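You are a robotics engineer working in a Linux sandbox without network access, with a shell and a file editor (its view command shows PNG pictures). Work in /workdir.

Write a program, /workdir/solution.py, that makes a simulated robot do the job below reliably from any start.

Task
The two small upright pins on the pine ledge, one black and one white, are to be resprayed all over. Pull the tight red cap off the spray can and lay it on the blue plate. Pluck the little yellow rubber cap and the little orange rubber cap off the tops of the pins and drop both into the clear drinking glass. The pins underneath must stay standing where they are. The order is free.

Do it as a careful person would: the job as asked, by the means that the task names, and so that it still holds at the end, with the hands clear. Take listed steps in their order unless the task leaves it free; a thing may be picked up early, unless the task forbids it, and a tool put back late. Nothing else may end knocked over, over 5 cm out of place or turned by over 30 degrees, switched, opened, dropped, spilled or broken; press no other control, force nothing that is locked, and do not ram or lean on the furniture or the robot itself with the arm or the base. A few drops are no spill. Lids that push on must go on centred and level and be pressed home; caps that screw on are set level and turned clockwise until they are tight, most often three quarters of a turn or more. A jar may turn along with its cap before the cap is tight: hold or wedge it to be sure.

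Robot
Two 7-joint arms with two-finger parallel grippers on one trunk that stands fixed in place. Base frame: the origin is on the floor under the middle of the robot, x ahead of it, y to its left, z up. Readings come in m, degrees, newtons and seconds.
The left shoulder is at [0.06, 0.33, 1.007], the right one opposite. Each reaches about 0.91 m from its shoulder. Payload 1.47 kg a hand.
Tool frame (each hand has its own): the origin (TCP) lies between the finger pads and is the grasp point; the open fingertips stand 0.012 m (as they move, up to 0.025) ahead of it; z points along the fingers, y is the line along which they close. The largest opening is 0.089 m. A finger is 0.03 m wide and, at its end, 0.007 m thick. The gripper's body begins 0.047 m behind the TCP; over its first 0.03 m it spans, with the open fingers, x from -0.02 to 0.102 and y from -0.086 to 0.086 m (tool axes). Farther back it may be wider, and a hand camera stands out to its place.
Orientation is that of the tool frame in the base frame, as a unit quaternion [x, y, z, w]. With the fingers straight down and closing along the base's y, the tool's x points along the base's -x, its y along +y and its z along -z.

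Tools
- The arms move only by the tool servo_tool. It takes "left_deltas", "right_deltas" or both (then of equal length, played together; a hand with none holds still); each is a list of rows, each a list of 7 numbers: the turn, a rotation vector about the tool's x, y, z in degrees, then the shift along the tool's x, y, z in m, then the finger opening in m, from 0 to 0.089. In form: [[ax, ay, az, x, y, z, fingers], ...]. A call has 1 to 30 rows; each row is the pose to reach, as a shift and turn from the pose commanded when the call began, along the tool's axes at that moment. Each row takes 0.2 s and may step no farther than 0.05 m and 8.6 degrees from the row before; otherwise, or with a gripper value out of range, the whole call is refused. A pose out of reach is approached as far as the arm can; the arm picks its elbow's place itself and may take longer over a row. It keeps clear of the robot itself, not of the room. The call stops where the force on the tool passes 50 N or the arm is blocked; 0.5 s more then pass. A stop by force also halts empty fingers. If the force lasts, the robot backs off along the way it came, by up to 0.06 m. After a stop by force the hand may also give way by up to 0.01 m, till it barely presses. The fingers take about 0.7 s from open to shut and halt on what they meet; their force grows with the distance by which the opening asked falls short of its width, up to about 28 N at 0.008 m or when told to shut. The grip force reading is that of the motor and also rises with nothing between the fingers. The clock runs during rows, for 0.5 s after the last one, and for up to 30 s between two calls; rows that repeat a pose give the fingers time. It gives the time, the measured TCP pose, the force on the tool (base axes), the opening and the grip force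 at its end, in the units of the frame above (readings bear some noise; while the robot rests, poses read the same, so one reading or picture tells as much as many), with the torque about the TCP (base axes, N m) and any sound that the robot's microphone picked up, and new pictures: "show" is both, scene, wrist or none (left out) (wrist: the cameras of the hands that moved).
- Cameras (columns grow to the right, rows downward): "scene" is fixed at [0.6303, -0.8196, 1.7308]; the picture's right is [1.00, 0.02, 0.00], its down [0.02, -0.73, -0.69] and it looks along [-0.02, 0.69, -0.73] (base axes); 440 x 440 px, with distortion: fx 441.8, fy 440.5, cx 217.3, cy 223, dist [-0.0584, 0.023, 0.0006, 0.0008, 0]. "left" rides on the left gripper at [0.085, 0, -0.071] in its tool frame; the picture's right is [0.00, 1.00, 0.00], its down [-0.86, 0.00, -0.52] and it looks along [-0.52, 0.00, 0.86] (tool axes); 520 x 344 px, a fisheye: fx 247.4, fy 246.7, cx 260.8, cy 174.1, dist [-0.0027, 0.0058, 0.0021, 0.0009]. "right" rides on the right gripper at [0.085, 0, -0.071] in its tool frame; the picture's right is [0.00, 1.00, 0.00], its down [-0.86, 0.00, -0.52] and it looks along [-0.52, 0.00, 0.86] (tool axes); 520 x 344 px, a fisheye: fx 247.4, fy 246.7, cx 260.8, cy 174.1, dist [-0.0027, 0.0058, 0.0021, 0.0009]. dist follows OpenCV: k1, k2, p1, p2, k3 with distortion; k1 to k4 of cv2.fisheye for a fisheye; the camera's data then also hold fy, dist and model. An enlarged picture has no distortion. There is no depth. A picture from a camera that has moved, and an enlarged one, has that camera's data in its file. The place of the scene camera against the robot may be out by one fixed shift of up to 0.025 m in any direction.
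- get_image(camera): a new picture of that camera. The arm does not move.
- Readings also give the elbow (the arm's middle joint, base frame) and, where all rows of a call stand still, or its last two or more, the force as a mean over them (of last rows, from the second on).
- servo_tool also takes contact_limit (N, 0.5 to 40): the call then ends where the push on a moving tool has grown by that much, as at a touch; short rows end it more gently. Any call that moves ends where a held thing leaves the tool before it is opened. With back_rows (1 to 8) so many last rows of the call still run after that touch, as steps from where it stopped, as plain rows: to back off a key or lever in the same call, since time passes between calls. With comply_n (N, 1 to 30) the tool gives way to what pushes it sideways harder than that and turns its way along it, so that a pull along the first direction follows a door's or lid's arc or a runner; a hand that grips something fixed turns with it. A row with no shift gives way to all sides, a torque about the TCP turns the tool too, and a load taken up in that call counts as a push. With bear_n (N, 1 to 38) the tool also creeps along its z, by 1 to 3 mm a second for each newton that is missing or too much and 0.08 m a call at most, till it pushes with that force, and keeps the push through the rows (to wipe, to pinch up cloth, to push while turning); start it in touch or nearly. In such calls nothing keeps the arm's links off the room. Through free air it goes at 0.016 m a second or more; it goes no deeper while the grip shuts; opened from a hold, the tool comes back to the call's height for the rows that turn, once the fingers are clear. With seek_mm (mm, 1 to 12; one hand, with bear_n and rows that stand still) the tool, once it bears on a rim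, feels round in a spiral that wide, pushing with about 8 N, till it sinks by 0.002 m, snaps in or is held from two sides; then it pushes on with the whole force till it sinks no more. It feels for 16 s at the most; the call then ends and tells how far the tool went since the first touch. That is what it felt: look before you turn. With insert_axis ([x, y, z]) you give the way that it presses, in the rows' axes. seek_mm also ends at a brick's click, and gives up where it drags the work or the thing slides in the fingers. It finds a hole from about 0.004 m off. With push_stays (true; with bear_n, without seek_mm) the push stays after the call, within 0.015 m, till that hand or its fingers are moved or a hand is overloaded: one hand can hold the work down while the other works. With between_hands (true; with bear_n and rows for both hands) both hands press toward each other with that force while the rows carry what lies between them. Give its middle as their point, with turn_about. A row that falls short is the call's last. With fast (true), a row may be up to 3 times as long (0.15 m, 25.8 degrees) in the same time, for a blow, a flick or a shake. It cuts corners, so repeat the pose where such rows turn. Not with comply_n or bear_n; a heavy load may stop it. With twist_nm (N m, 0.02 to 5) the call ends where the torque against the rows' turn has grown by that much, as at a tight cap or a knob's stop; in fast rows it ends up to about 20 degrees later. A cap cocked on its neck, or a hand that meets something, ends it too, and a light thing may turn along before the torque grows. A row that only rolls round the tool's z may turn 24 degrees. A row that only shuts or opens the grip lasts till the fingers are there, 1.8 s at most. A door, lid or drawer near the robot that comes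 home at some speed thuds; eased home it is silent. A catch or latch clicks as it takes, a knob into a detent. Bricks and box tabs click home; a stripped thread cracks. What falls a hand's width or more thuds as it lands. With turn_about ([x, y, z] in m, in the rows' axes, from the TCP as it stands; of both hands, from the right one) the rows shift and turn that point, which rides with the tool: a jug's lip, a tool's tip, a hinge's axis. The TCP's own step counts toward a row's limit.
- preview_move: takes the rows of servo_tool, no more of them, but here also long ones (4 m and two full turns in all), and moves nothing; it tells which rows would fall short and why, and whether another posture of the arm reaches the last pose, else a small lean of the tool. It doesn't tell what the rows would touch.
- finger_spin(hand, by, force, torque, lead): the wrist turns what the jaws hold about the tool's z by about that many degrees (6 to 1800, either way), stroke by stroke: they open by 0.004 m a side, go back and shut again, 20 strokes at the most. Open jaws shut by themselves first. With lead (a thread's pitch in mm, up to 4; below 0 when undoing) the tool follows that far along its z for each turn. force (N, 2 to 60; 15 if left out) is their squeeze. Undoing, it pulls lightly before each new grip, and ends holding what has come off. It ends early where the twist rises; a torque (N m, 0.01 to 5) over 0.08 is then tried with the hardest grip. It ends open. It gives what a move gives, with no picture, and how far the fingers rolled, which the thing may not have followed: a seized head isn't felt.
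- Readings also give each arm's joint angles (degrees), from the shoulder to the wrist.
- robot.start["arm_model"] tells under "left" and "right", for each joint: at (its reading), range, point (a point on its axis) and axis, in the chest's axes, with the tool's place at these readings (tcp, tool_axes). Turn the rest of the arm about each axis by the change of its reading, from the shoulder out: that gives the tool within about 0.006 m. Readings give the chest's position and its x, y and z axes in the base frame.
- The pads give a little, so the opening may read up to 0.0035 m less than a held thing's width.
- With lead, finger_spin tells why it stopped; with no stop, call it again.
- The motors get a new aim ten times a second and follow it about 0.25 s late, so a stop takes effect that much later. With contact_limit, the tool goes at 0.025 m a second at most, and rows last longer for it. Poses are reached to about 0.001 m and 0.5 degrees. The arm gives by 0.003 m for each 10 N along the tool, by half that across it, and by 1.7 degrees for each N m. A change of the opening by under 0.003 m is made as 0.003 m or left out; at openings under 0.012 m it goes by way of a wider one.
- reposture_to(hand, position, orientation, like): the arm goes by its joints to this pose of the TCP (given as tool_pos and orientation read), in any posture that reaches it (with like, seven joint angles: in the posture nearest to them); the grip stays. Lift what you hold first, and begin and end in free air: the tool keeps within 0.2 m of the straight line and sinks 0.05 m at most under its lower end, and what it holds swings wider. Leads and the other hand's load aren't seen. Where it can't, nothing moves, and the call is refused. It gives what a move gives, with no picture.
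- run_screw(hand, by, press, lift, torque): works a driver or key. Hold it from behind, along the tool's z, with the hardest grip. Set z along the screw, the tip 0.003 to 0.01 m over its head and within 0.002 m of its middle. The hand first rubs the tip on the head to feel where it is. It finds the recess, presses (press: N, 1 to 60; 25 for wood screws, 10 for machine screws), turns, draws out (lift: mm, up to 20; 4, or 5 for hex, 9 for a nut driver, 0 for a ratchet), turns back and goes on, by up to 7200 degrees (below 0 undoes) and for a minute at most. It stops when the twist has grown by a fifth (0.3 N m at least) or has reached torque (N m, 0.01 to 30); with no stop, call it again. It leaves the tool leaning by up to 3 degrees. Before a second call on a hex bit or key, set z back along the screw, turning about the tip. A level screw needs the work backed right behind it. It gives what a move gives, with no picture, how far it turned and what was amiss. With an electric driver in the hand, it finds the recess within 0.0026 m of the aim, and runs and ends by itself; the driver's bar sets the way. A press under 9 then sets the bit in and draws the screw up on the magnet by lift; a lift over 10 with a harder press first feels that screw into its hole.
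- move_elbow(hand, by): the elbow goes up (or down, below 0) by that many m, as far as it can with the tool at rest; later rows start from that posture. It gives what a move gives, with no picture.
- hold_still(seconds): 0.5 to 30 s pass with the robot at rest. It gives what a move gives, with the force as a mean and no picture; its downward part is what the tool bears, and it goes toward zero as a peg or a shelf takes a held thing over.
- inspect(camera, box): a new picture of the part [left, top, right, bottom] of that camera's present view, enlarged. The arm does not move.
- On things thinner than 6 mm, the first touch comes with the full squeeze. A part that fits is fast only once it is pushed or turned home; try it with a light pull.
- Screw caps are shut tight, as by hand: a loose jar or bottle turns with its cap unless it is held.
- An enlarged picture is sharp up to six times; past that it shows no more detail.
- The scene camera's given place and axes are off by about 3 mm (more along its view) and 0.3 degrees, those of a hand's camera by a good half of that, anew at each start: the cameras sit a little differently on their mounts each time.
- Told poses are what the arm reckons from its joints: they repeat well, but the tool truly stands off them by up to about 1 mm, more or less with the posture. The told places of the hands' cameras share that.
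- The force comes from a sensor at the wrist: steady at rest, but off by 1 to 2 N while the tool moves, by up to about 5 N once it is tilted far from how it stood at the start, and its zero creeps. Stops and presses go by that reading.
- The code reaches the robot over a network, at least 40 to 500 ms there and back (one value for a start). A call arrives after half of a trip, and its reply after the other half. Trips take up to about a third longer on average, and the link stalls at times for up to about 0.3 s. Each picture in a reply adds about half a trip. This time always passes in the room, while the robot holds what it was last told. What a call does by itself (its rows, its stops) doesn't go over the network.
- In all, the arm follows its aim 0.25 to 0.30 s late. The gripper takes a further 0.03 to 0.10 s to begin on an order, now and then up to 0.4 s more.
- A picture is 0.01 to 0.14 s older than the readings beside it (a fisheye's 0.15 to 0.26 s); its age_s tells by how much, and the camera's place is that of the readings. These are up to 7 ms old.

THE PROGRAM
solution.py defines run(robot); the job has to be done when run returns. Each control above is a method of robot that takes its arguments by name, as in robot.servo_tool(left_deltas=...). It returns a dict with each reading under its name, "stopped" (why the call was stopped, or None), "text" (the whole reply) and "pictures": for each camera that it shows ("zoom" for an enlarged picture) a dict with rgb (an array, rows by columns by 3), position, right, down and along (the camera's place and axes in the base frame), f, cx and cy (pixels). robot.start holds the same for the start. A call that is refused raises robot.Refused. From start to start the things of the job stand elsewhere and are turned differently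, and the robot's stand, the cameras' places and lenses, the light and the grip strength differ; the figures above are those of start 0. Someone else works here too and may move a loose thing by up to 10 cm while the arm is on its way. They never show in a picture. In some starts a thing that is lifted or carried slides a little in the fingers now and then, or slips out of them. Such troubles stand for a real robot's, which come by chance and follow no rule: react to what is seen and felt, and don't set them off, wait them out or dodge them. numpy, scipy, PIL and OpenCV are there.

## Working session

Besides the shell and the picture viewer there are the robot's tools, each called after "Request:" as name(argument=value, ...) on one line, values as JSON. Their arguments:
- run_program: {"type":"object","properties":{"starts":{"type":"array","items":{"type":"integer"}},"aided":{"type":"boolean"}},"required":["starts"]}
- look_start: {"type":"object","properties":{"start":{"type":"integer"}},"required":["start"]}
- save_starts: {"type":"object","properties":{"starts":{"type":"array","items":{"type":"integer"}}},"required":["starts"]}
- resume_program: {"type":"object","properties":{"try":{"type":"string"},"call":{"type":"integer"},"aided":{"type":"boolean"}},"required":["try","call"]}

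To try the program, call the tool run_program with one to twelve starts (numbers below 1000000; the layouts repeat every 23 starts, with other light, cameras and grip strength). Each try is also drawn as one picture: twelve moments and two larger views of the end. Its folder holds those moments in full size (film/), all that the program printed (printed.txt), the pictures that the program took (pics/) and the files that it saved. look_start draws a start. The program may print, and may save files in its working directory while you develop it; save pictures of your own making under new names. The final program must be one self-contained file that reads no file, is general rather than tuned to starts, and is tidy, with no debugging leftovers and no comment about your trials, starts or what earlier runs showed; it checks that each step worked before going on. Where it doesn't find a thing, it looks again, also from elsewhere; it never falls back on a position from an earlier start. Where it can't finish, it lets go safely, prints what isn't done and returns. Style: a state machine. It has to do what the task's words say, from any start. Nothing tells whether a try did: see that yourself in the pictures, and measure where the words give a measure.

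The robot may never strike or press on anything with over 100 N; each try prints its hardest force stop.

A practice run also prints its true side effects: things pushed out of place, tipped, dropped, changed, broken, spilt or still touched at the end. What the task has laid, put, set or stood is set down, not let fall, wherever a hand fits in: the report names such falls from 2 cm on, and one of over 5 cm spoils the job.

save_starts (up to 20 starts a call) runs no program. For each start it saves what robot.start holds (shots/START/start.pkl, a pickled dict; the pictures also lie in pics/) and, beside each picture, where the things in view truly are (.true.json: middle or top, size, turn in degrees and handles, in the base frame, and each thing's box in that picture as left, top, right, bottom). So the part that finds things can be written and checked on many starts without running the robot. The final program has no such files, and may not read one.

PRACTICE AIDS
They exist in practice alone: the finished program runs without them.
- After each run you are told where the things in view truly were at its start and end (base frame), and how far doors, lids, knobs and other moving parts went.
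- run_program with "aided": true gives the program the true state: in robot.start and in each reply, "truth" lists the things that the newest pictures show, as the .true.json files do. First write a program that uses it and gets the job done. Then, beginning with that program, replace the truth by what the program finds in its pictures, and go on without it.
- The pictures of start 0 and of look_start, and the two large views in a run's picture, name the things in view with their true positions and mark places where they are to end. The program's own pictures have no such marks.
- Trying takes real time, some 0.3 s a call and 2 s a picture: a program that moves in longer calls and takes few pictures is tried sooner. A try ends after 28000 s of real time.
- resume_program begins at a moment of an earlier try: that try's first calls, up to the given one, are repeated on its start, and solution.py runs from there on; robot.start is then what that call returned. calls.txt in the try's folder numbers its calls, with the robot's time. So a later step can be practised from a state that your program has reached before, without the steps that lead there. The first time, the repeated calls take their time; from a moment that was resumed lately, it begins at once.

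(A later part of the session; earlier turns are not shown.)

View /tmp/a.png

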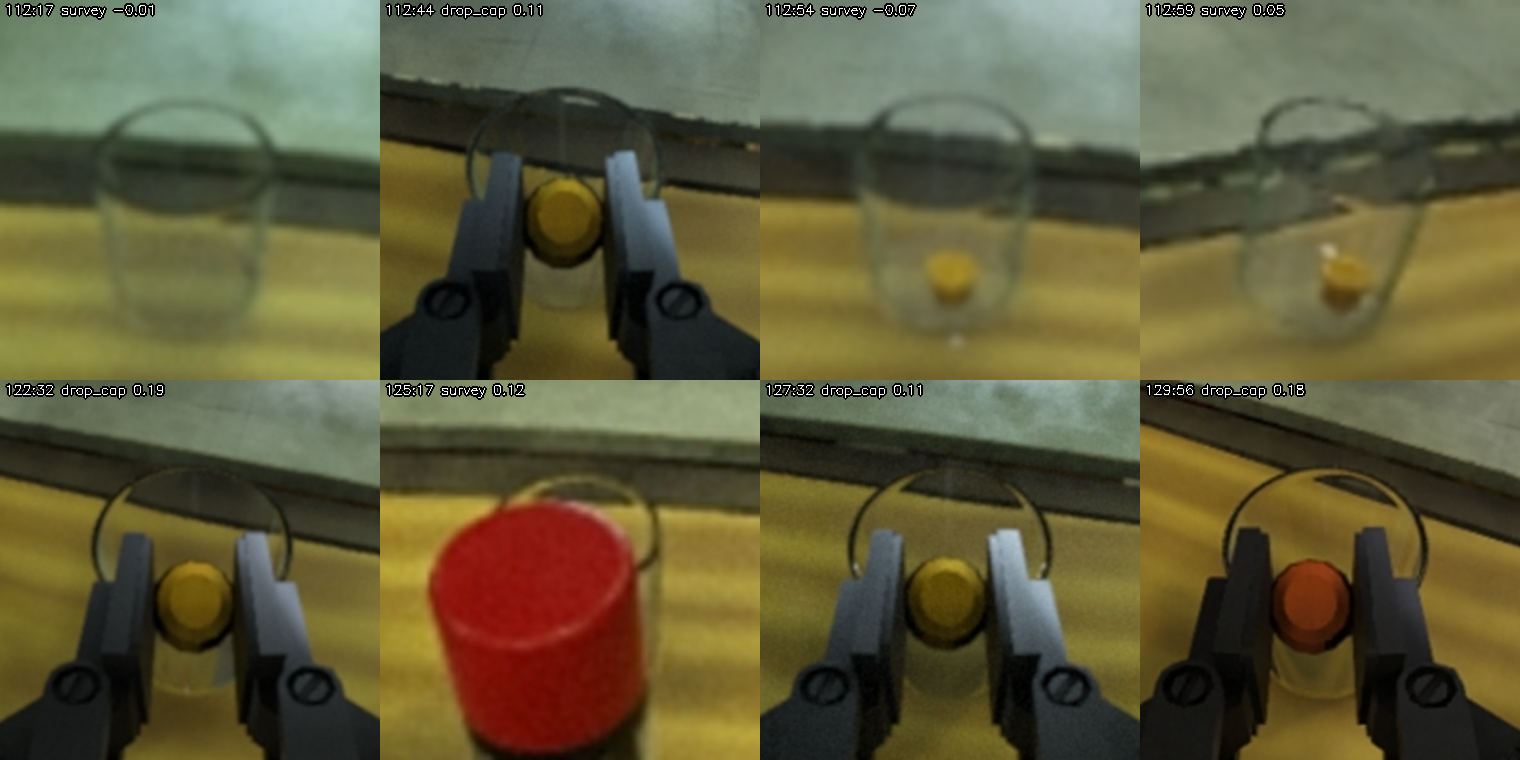

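```bash
cd /workdir && wc -l dev/*.py && cat dev/p0_head.py dev/p1_plan.py
```

```text
    19 dev/col.py
    52 dev/ctl.py
    25 dev/e1.py
    20 dev/e2.py
    53 dev/e3.py
    26 dev/e4.py
    28 dev/e5.py
    17 dev/e6.py
    27 dev/gripgeo.py
     1 dev/h_measure.py
    91 dev/hook.py
    41 dev/kin.py
    24 dev/lib.py
    10 dev/mont.py
    11 dev/offl.py
    23 dev/ov.py
    64 dev/p0_head.py
   544 dev/p1_plan.py
   379 dev/p2_see.py
   555 dev/p3_job.py
     8 dev/pick.py
    29 dev/show.py
    16 dev/t_band.py
    48 dev/t_can.py
    38 dev/t_cap.py
    12 dev/t_cap2.py
    21 dev/t_col.py
    24 dev/t_fit.py
    21 dev/t_fp.py
    15 dev/t_ing.py
    16 dev/t_ledge.py
    35 dev/t_obs.py
    36 dev/t_plan.py
    62 dev/t_see.py
    10 dev/t_tau.py
    22 dev/t_wb.py
  2423 total
"""Uncap a spray can and two masking pins on a pine ledge.

The job is a state machine (class Job, at the end). It rests on three layers:
shapes and planning (where a hand fits and how it gets there), seeing (where
the things are in the hand cameras' pictures) and the hands (moving, gripping).

A pose is [x, y, z, heading, pitch]: the TCP in the base frame (m), then the
heading of the fingers and their dip below the level (degrees), camera on top.
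"""
import collections
import contextlib
import functools
import itertools

import cv2
import numpy as np
from scipy import ndimage, sparse
from scipy.sparse.csgraph import dijkstra
from scipy.spatial.transform import Rotation

COLOURS = ("yellow", "orange")   # of the rubber caps

# Sizes of the things, m.
LEDGE = 0.885                    # height of the ledge's top
CAN_RADIUS = 0.033
CAN_SHOULDER = LEDGE + 0.147     # the red cap's lower rim while it is on
CAN_TOP = LEDGE + 0.179          # the nozzle
LID_HEIGHT = 0.052               # the red cap is called the lid below
LID_TOP = CAN_SHOULDER + LID_HEIGHT
PIN_RADIUS = 0.012
PIN_TOP = LEDGE + 0.030
CAP_HEIGHT = 0.020               # a rubber cap
GLASS_RADIUS = 0.040
GLASS_FLOOR = LEDGE + 0.012
GLASS_TOP = LEDGE + 0.092
PLATE_RADIUS = 0.100
PLATE_WELL = LEDGE + 0.006
PLATE_TOP = LEDGE + 0.020
TUB_TOP = LEDGE + 0.100
REEL_HEIGHT, REEL_RADIUS = 1.425, 0.140

# The robot, m.
SIDE = {"left": 1, "right": -1}
SHOULDER = {hand: np.array([0.06, 0.33 * side, 1.007]) for hand, side in SIDE.items()}
ARM_LENGTH = 0.649               # shoulder to wrist, stretched
WRISTS = np.array([[-0.076 * np.cos(a), 0.076 * np.sin(a), -0.247]
                   for a in np.radians([-90, -60, -30, 0, 30, 60, 90])])
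OPEN = 0.089
CAP_OPEN = 0.044                 # opening for a rubber cap

UP = np.array([0.0, 0.0, 1.0, 0.0, 0.0])


class Setback(Exception):
    """A step did not work; the job looks afresh and chooses again."""


class Slip(Setback):
    """A held thing has left the fingers."""

    def __init__(self, thing):
        super().__init__(f"the {thing} slipped out of the fingers")


# ---------------------------------------------------------------- shapes

def axes_of(poses):
    """The tool's axes (as columns) at one pose or many."""
    heading, pitch = np.radians(poses[..., 3]), np.radians(poses[..., 4])
    z = np.stack([np.cos(heading) * np.cos(pitch), np.sin(heading) * np.cos(pitch), -np.sin(pitch)], -1)
    y = np.stack([np.sin(heading), -np.cos(heading), np.zeros_like(heading)], -1)
    return np.stack([np.cross(y, z), y, z], -1)


def pose_at(point, held_at, heading, pitch):
    """The pose that brings the tool-frame point held_at onto point."""
    pose = np.array([*point, heading, pitch], float)
    pose[:3] -= axes_of(pose) @ held_at
    return pose


def point_at(pose, held_at):
    return pose[:3] + axes_of(pose) @ held_at


def backed(pose, distance):
    """The pose drawn back along the fingers."""
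    return pose_at(pose[:3], [0, 0, distance], *pose[3:])


def along(poses, step=0.006, turn=3.0):
    """Evenly spaced poses on the straight lines through the given ones."""
    out = [poses[0][None]]
    for a, b in zip(poses[:-1], poses[1:]):
        count = max(np.linalg.norm(b[:3] - a[:3]) / step, np.linalg.norm(b[3:] - a[3:]) / turn, 1)
        out.append(np.linspace(a, b, int(np.ceil(count)) + 1)[1:])
    return np.vstack(out)


def bearing(hand, place):
    """Heading from the hand's shoulder to a place."""
    dx, dy = np.asarray(place[:2]) - SHOULDER[hand][:2]
    return np.degrees(np.arctan2(dy, dx))


def spare_reach(hand, poses):
    """How much farther the arm could stretch at each pose."""
    wrists = poses[..., None, :3] + WRISTS @ np.swapaxes(axes_of(poses), -1, -2)
    return ARM_LENGTH - np.linalg.norm(wrists - SHOULDER[hand], axis=-1).min(-1)


class Solid:
    """A box, or a cylinder about its own z, swollen all round by pad."""

    def __init__(self, centre, half, axes=np.eye(3), pad=0.0, cylinder=False):
        self.centre, self.half = np.array(centre, float), np.array(half, float)
        self.axes, self.pad, self.cylinder = np.array(axes, float), pad, cylinder
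        self.bound = np.linalg.norm(self.half) + pad
        self._skin = None

    def distance(self, points):
        out = np.abs((points - self.centre) @ self.axes)
        if self.cylinder:
            out = np.stack([np.hypot(out[..., 0], out[..., 1]), out[..., 2]], -1) - self.half[1:]
        else:
            out = out - self.half
        return np.linalg.norm(np.maximum(out, 0), axis=-1) + np.minimum(out.max(-1), 0) - self.pad

    @property
    def skin(self):
        """Points on the surface, before it is swollen."""
        if self._skin is None:
            ticks = [np.linspace(-h, h, int(np.ceil(h / 0.007)) + 1) for h in self.half]
            points = np.array(list(itertools.product(*ticks)))
            points = points[np.isclose(np.abs(points), self.half).any(1)]
            if self.cylinder:
                flat = points[:, :2]
                flat *= (np.abs(flat).max(1) / (np.linalg.norm(flat, axis=1) + 1e-12))[:, None]
            self._skin = self.centre + points @ self.axes.T
        return self._skin

    def in_room(self, pose):
        """This solid of the tool frame, in the base frame."""
        axes = axes_of(pose)
        return Solid(point_at(pose, self.centre), self.half, axes @ self.axes, self.pad, self.cylinder)

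    def in_tool(self, pose):
        """This solid of the base frame, in the tool frame."""
        back = axes_of(pose).T
        return Solid(back @ (self.centre - pose[:3]), self.half, back @ self.axes, self.pad, self.cylinder)


def block(low, high, pad=0.0):
    low, high = np.array(low, float), np.array(high, float)
    return Solid((low + high) / 2, np.abs(high - low) / 2 - pad, pad=pad)


def post(place, radius, bottom, top):
    return Solid([*place[:2], (bottom + top) / 2], [radius, radius, (top - bottom) / 2], cylinder=True)


def rod(a, b, radius):
    a, b = np.array(a, float), np.array(b, float)
    axes = Rotation.align_vectors([b - a], [[0, 0, 1]])[0].as_matrix()
    return Solid((a + b) / 2, [0, 0, np.linalg.norm(b - a) / 2], axes, pad=radius)


def can_solids(place, capped):
    if capped:
        return [post(place, CAN_RADIUS, LEDGE, LID_TOP)]
    return [post(place, CAN_RADIUS, LEDGE, CAN_SHOULDER + 0.010), post(place, 0.018, CAN_SHOULDER, CAN_TOP)]


# The gripper's body, its camera and every place that the wrist may take, in the tool frame.
BODY = [block([-0.027, -0.052, -0.085], [0.030, 0.052, -0.047], 0.007),
        block([-0.033, -0.052, -0.120], [0.035, 0.052, -0.075], 0.007),
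        block([-0.038, -0.050, -0.155], [0.038, 0.050, -0.110], 0.007),
        block([-0.0575, -0.022, -0.120], [-0.033, 0.022, -0.082]),
        Solid([0.0913, 0, -0.0823], [0.013] * 3, Rotation.from_rotvec([0, -0.546, 0]).as_matrix()),
        rod([0.033, 0, -0.125], [0.083, 0, -0.092], 0.006),
        rod([0, 0, -0.150], [0, 0, -0.255], 0.040)]
BODY += [rod(wrist * [0.2, 0.2, 0.92], wrist, 0.044) for wrist in WRISTS]


def fingers(gap):
    tip = np.interp(gap, [0.024, 0.045, 0.066, OPEN], [0.026, 0.0235, 0.0195, 0.013])
    knuckle = np.array([0, np.interp(gap, [0.024, OPEN], [0.054, 0.078]),
                        np.interp(gap, [0.024, OPEN], [-0.046, -0.066])])
    parts = []
    for mirror in ([1, 1, 1], [1, -1, 1]):
        face = gap / 2
        parts += [block(np.multiply([-0.0155, face, tip - 0.040], mirror),
                        np.multiply([0.0155, face + 0.007, tip], mirror)),
                  block(np.multiply([-0.010, face + 0.007, tip - 0.048], mirror),
                        np.multiply([0.010, face + 0.014, tip - 0.009], mirror)),
                  rod(np.multiply([0, face + 0.010, tip - 0.048], mirror), knuckle * mirror, 0.011)]
    return parts


HANDS = {gap: BODY + fingers(gap) for gap in (0.024, CAP_OPEN, 2 * CAN_RADIUS, OPEN)}


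def opening_for(width):
    return OPEN if width > CAP_OPEN else CAP_OPEN


def hand_solids(gap):
    return HANDS[min(HANDS, key=lambda known: abs(known - gap))]


def clearance(poses, parts, solids, enough=0.04):
    """The least room between the parts (tool frame) and the solids at each pose, up to enough."""
    poses = np.atleast_2d(poses)
    origins, axes = poses[:, :3], axes_of(poses)
    room = np.full(len(poses), enough)
    centres = origins[:, None] + np.array([part.centre for part in parts]) @ axes.transpose(0, 2, 1)
    bounds = np.array([part.bound for part in parts])
    for solid in solids:
        rough = solid.distance(centres) - bounds
        for index in np.argsort(rough.min(0)):
            near = np.flatnonzero(rough[:, index] < np.maximum(room, 0))
            if len(near):
                points = origins[near, None] + parts[index].skin @ axes[near].transpose(0, 2, 1)
                room[near] = np.minimum(room[near], solid.distance(points).min(1) - parts[index].pad)
    return room


# -------------------------------------------------------------- planning

STAND_OFF = 0.09                 # a grasp is approached from this far, along the fingers
DROP_STAND_OFF = 0.06            # from here the fingers do not hide the glass
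LEAST_ROOM = 0.004
LEAST_REACH = 0.008
CAP_HELD_AT = np.array([0.0, 0.0, 0.010])   # a rubber cap's middle in the tool frame
CAN_SHORT = 0.010                # the TCP stays this far short of the can's axis
LID_GRIP = 0.019                 # the TCP lies this far under the lid's top
LID_LIFT = 0.046                 # takes the lid's rim over the nozzle
LID_HOVER = 0.034                # the lid is carried this far above the plate's well
CAN_LIFT = 0.014                 # the can is carried this far above the ledge


def rate(hand, paths, parts, solids):
    """The least room along each of the equally long paths; negative for those out of reach."""
    paths = np.array(paths)
    reachable = spare_reach(hand, paths).min(1) >= LEAST_REACH
    room = np.full(len(paths), -1.0)
    if reachable.any():
        flat = paths[reachable].reshape(-1, 5)
        room[reachable] = clearance(flat, parts, solids).reshape(-1, paths.shape[1]).min(1)
    return room


def approach(pose, stand_off=STAND_OFF):
    return np.linspace(backed(pose, stand_off), pose, 7)
< truncated lines 324-378 >
..."""Grasps of the can's body and the room that each has; the can reaches up to top."""
    grasps = np.array([can_grasp(place, LEDGE + height, bearing(hand, place) + turn, pitch)
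                       for height in (0.055, 0.08, 0.10, 0.115, 0.127)
                       for turn in turns for pitch in (6, 12, 17, 22, 26)])
    room = rate(hand, [approach(grasp) for grasp in grasps], hand_solids(OPEN), solids)
    by_can = clearance(grasps, BODY, [post(place, CAN_RADIUS, LEDGE, top)])
    return grasps, np.where(by_can >= 0.002, room, -1.0)


def lid_pulls(place, solids):
    """The right hand's grasps of the lid on the can, their paths and the room that each has."""
    pulls = np.array([pose_at([*place, LID_TOP - LID_GRIP], [0, 0, 0.002], bearing("right", place) + turn, pitch)
                      for turn in range(-10, 71, 10) for pitch in (34, 42)])
    paths = np.array([np.vstack([approach(pull), rise(pull, LID_LIFT)]) for pull in pulls])
    return pulls, paths, rate("right", paths, hand_solids(OPEN), solids)


def pull_merit(pulls, paths, room, hold, least):
    """The merit of each pull that stays at least that far from the left hand's hold."""
    other = [part.in_room(hold) for part in hand_solids(2 * CAN_RADIUS)]
    apart = np.full(len(pulls), -1.0)
    usable = room >= LEAST_ROOM
    if usable.any():
        apart[usable] = rate("right", paths[usable], hand_solids(OPEN), other)
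    return np.where(apart >= least, merit("right", pulls, room, 38) + np.minimum(apart - 0.022, 0), -np.inf)


def plan_pull(place, solids, hold):
    pulls, paths, room = lid_pulls(place, solids)
    return best(pulls, pull_merit(pulls, paths, room, hold, 0.006), "reach the red cap")


def plan_uncapping(place, solids, spare=0.006):
    """The left hand's hold on the can and the right hand's grasp of its lid, if both have that room to spare."""
    pulls, paths, pull_room = lid_pulls(place, solids)
    pull_room[(pull_room < spare) | (spare_reach("right", paths).min(1) < LEAST_REACH + spare / 2)] = -1
    if pull_room.max() < 0:
        return None
    holds, hold_room = can_grasps("left", place, range(-60, 21, 10), solids, LID_TOP + LID_LIFT + 0.02)
    hold_room[(hold_room < spare) | (spare_reach("left", holds) < LEAST_REACH + spare / 2)] = -1
    hold_merit = merit("left", holds, hold_room, 12)
    most = merit("right", pulls, pull_room, 38).max()
    found, found_merit = None, -np.inf
    for index in np.argsort(-hold_merit)[:40]:
        if not hold_merit[index] + most > found_merit:
            break
        value = hold_merit[index] + pull_merit(pulls, paths, pull_room, holds[index], spare + 0.007)
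        if value.max() > found_merit:
            found, found_merit = (holds[index], pulls[value.argmax()]), value.max()
    return found


def can_puts(hand, picks, source, target, turn, solids):
    """For each pick the best pose that stands the can at target, turned by about turn, and its merit."""
    puts, values = [], []
    for extra in (0, -7, 7, -14, 14):
        poses = np.array([pose_at([*target, pick[2]], [*(source - pick[:2]), 0] @ axes_of(pick),
                                  pick[3] + turn + extra, pick[4]) for pick in picks])
        room = rate(hand, [approach(pose) for pose in poses], hand_solids(OPEN), solids)
        puts.append(poses)
        values.append(merit(hand, poses, room, 22) - 4e-4 * abs(extra))
    return np.array(puts)[np.argmax(values, 0), np.arange(len(picks))], np.max(values, 0)


def plan_can_move(hand, source, target, turn, solids, top):
    """Grasp and set-down poses that take the can from source to target."""
    picks, room = can_grasps(hand, source, range(-40, 41, 10), solids, top)
    picks, room = picks[room >= LEAST_ROOM], room[room >= LEAST_ROOM]
    if not len(picks):
        raise Setback("no way to grasp the can")
    puts, values = can_puts(hand, picks, source, target, turn, solids)
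    values += merit(hand, picks, room, 22) + 0.05 * picks[:, 2]
    return best(list(zip(picks, puts)), values, "move the can")


def plan_can_put(hand, pick, source, target, turn, solids):
    return best(*can_puts(hand, [pick], source, target, turn, solids), "set the can down")


def plan_lay(hand, place, load, pitch, gap, solids):
    """The pose that holds the load a little above a place, at the pitch and gap with which it was gripped."""
    heading = bearing(hand, place)
    outward = np.array([np.cos(np.radians(heading)), np.sin(np.radians(heading))])
    below = load.pad - ((load.skin - load.centre) @ axes_of(np.array([0, 0, 0, 0, pitch]))[2]).min()
    poses, losses = [], []
    for short, turn in itertools.product((0, 0.010, 0.020), range(-50, 51, 10)):
        poses.append(pose_at([*(place - short * outward), PLATE_WELL + below], load.centre, heading + turn, pitch))
        losses.append(0.3 * short)
    paths = [np.vstack([approach(pose), rise(pose, LID_HOVER)]) for pose in poses]
    room = rate(hand, paths, hand_solids(gap) + fingers(opening_for(gap)), solids[1:])
    return best(poses, merit(hand, poses, room, pitch) - losses, "lay a cap down") + LID_HOVER * UP


def plan_lid_grasp(hand, lid, solids):
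    """A grasp of the lid where it stands or lies: across it, or from end to end."""
    axis = lid.axes[:, 2]
    headings = bearing(hand, lid.centre) + np.arange(-60, 61, 10)
    if abs(axis[2]) < 0.5:
        headings = np.degrees(np.arctan2(axis[1], axis[0])) + np.arange(-270, 271, 90)
        headings = headings[np.abs(headings - bearing(hand, lid.centre)) < 80]
    grasps = [pose_at(lid.centre + [0, 0, 0.008], [0, 0, 0.004], heading, pitch)
              for heading in headings for pitch in range(30, 61, 6)]
    room = rate(hand, [approach(grasp) for grasp in grasps], hand_solids(OPEN), solids)
    return best(grasps, merit(hand, grasps, room, 40, plenty=0.012), "reach the red cap")


def route(hand, start, goal, gap, solids, load=(), hazard=None):
    """Poses from start to goal that keep clear of the solids.

    The load (solids in the tool frame) travels low and, where it can, keeps
    off the places at which hazard(points) is above zero.
    """
    parts = hand_solids(gap)
    floor = min(start[2], goal[2]) - 1e-6

    def room_at(poses):
        room = clearance(poses, parts, solids)
        if load:
            room = np.minimum(room, clearance(poses, load, solids[1:]))
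        return room

    need = min(0.008, room_at(np.array([start, goal])).min() - 0.001)
    reach = min(LEAST_REACH, spare_reach(hand, np.array([start, goal])).min() - 0.002)

    def toll(poses):
        """The cost of a metre of travel at each pose."""
        cost = np.full(len(poses), np.inf)
        open_ = (spare_reach(hand, poses) >= reach) & (poses[:, 2] >= floor) & (poses[:, 0] >= 0.36)
        if open_.any():
            poses = poses[open_]
            room = room_at(poses)
            price = 1 + 6 * ((0.04 - room) / 0.04) ** 2
            if load:
                price += 40 * (poses[:, 2] - floor) + hazard(poses[:, :3] + axes_of(poses) @ load[0].centre)
            cost[open_] = np.where(room >= need, price, np.inf)
        return cost

    def cost_of(path):
        poses = along(path)
        lengths = np.linalg.norm(np.diff(poses[:, :3], axis=0), axis=1) + 1e-9
        tolls = toll(poses)
        return (lengths * (tolls[1:] + tolls[:-1])).sum() / 2

    direct = np.array([start, goal])
    length = np.linalg.norm(goal[:3] - start[:3])
    if cost_of(direct) <= 1.3 * length + 0.04:
        return direct

    for bulge in (0, 15, -12):
        path = lattice_path(start, goal, bulge, toll)
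        if path is not None:
            path = straighten(path, cost_of)
            if np.isfinite(cost_of(path)):
                return path
    if np.isfinite(cost_of(direct)):
        return direct
    raise Setback(f"no free way for the {hand} hand")


def lattice_path(start, goal, bulge, toll, step=0.02):
    """The cheapest path over a lattice; the hand turns by degrees, dipping by bulge more midway."""
    last = np.round((goal[:3] - start[:3]) / step).astype(int)
    if not last.any():
        return None
    low, high = np.minimum(last, 0) - [9, 8, 1], np.maximum(last, 0) + [6, 8, 10]
    shape = tuple(high - low + 1)
    cells = np.indices(shape).reshape(3, -1).T + low
    gone, left = np.linalg.norm(cells, axis=1), np.linalg.norm(cells - last, axis=1)
    share = gone / (gone + left)
    poses = start + share[:, None] * (goal - start - [*(last * step), 0, 0])
    poses[:, :3] += cells * step
    poses[:, 4] += bulge * np.sin(np.pi * share)
    tolls = np.concatenate([toll(chunk) for chunk in np.array_split(poses, len(poses) // 3000 + 1)])
    number = np.arange(len(poses)).reshape(shape)
    edges = []
    for move in itertools.product((-1, 0, 1), repeat=3):
        if move > (0, 0, 0):
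            a = number[tuple(slice(max(-m, 0), n - max(m, 0)) for m, n in zip(move, shape))].ravel()
            b = number[tuple(slice(max(m, 0), n - max(-m, 0)) for m, n in zip(move, shape))].ravel()
            cost = (tolls[a] + tolls[b]) * np.linalg.norm(move)
            free = np.isfinite(cost)
            edges.append((cost[free], a[free], b[free]))
    cost, a, b = map(np.concatenate, zip(*edges))
    graph = sparse.csr_matrix((cost, (a, b)), shape=(len(poses),) * 2)
    first, node = number[tuple(-low)], number[tuple(last - low)]
    _, before = dijkstra(graph, directed=False, indices=first, return_predecessors=True)
    path = [node]
    while path[-1] != first:
        path.append(before[path[-1]])
        if path[-1] < 0:
            return None
    return poses[path[::-1]]


def straighten(path, cost_of):
    """Cut out the corners of a path wherever the short cut costs no more."""
    costs = [cost_of(path[k:k + 2]) for k in range(len(path) - 1)]
    keep = [0]
    while keep[-1] < len(path) - 1:
        here = keep[-1]
        for there in range(len(path) - 1, here, -1):
            short = cost_of(path[[here, there]]) if there > here + 1 else 0
            if np.isfinite(short) and short <= 1.03 * sum(costs[here:there]):
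                keep.append(there)
                break
    return path[keep]


class Room:
    """What is known of the ledge and the things on it."""

    def __init__(self):
        self.front = self.back = self.end = None    # the ledge's edges: x, x and y
        self.tubs = None                            # the row of tubs: front x, back x, right end y
        self.can = self.glass = self.plate = None   # places [x, y]
        self.capped = True
        self.lid = None                             # a Solid, once it lies somewhere
        self.pins = {}                              # colour of the cap: place
        self.caps = {}                              # colour: middle of a cap that stands or lies free
        self.in_glass = set()                       # colours of the caps seen in the glass

    def place_of(self, thing):
        if thing == "lid":
            return self.can if self.capped else self.lid.centre[:2]
        return self.caps[thing.split()[0]][:2] if thing.endswith("cap") else getattr(self, thing)

    def forget(self, things):
        """Give up the places of the caps among the things; tells whether any had one."""
        had = [self.caps.pop(colour, None) for colour in COLOURS if colour + " cap" in things]
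        if "lid" in things:
            had, self.lid = [*had, self.lid], None
        return any(place is not None for place in had)

    def on_pin(self, colour):
        return self.caps[colour][2] > PIN_TOP

    def lid_on_plate(self):
        return (self.lid is not None and self.plate is not None
                and np.linalg.norm(self.lid.centre[:2] - self.plate) < PLATE_RADIUS - CAN_RADIUS - 0.01)

    def solids(self, *without):
        """Everything that a hand must keep clear of; the ledge comes first."""
        things = {"ledge": [block([self.front, self.end, LEDGE - 0.03], [self.back, 1.5, LEDGE])],
                  "rack": [block([self.back, -1.5, LEDGE - 0.3], [self.back + 0.5, 1.5, 2.0]),
                           rod([self.back + 0.025, -1.5, REEL_HEIGHT], [self.back + 0.025, 1.5, REEL_HEIGHT],
                               REEL_RADIUS)]}
        if self.tubs is not None:
            near, far, end = self.tubs
            things["tubs"] = [block([near, end, LEDGE], [far, 1.5, TUB_TOP])]
        if self.can is not None:
            things["can"] = can_solids(self.can, self.capped)
        if self.glass is not None:
            things["glass"] = [post(self.glass, GLASS_RADIUS, LEDGE, GLASS_TOP)]
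        if self.plate is not None:
            things["plate"] = [post(self.plate, PLATE_RADIUS, LEDGE, PLATE_TOP)]
        if self.lid is not None:
            things["lid"] = [self.lid]
        for colour, place in self.pins.items():
            things[colour + " pin"] = [post(place, PIN_RADIUS, LEDGE, PIN_TOP)]
        for colour, middle in self.caps.items():
            things[colour + " cap"] = [post(middle, PIN_RADIUS, middle[2] - 0.011, middle[2] + 0.011)]
        return [solid for name, solids in things.items() if name not in without for solid in solids]

    def inside(self, points):
        """How far the points lie within the ledge's edges."""
        x, y = points[..., 0], points[..., 1]
        return np.minimum(np.minimum(x - self.front, self.back - x), y - self.end)

    def hazard(self, points):
        """How unwelcome it would be if something fell at these points."""
        risk = 6 * np.clip((0.08 - self.inside(points)) / 0.08, 0, 2)
        for place in self.pins.values():
            risk += 8 * np.clip((0.08 - np.linalg.norm(points[:, :2] - place, axis=1)) / 0.05, 0, 1)
        return risk

    def room_for_can(self, places):
        feet = np.c_[places, np.full(len(places), LEDGE + 0.01)]
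        room = np.min([solid.distance(feet) for solid in self.solids("ledge", "can")], 0)
        return np.minimum(room, self.inside(feet) + 0.01) - CAN_RADIUS

    def work_spots(self):
        """Free places for the can, those that both arms reach best coming first."""
        grid = np.array(list(itertools.product(np.arange(self.front + 0.06, self.back - 0.05, 0.025),
                                               np.arange(-0.25, 0.26, 0.02))))
        room = self.room_for_can(grid)
        stretch = np.max([np.linalg.norm(grid - shoulder[:2], axis=1) for shoulder in SHOULDER.values()], 0)
        loss = np.maximum(stretch, 0.72) - 1.5 * np.minimum(room, 0.05)
        if self.can is not None:
            loss += 0.15 * np.linalg.norm(grid - self.can, axis=1)
        order = np.argsort(loss)
        return grid[order[room[order] >= 0.018]]

    def spots_near(self, home):
        """Free places for the can at and about its home, the nearest first."""
        turns = np.radians(np.arange(0, 360, 45))
        ring = np.c_[np.cos(turns), np.sin(turns)]
        places = home + np.vstack([[0, 0], 0.01 * ring, 0.025 * ring])
        return places[self.room_for_can(places) >= 0.004]
```

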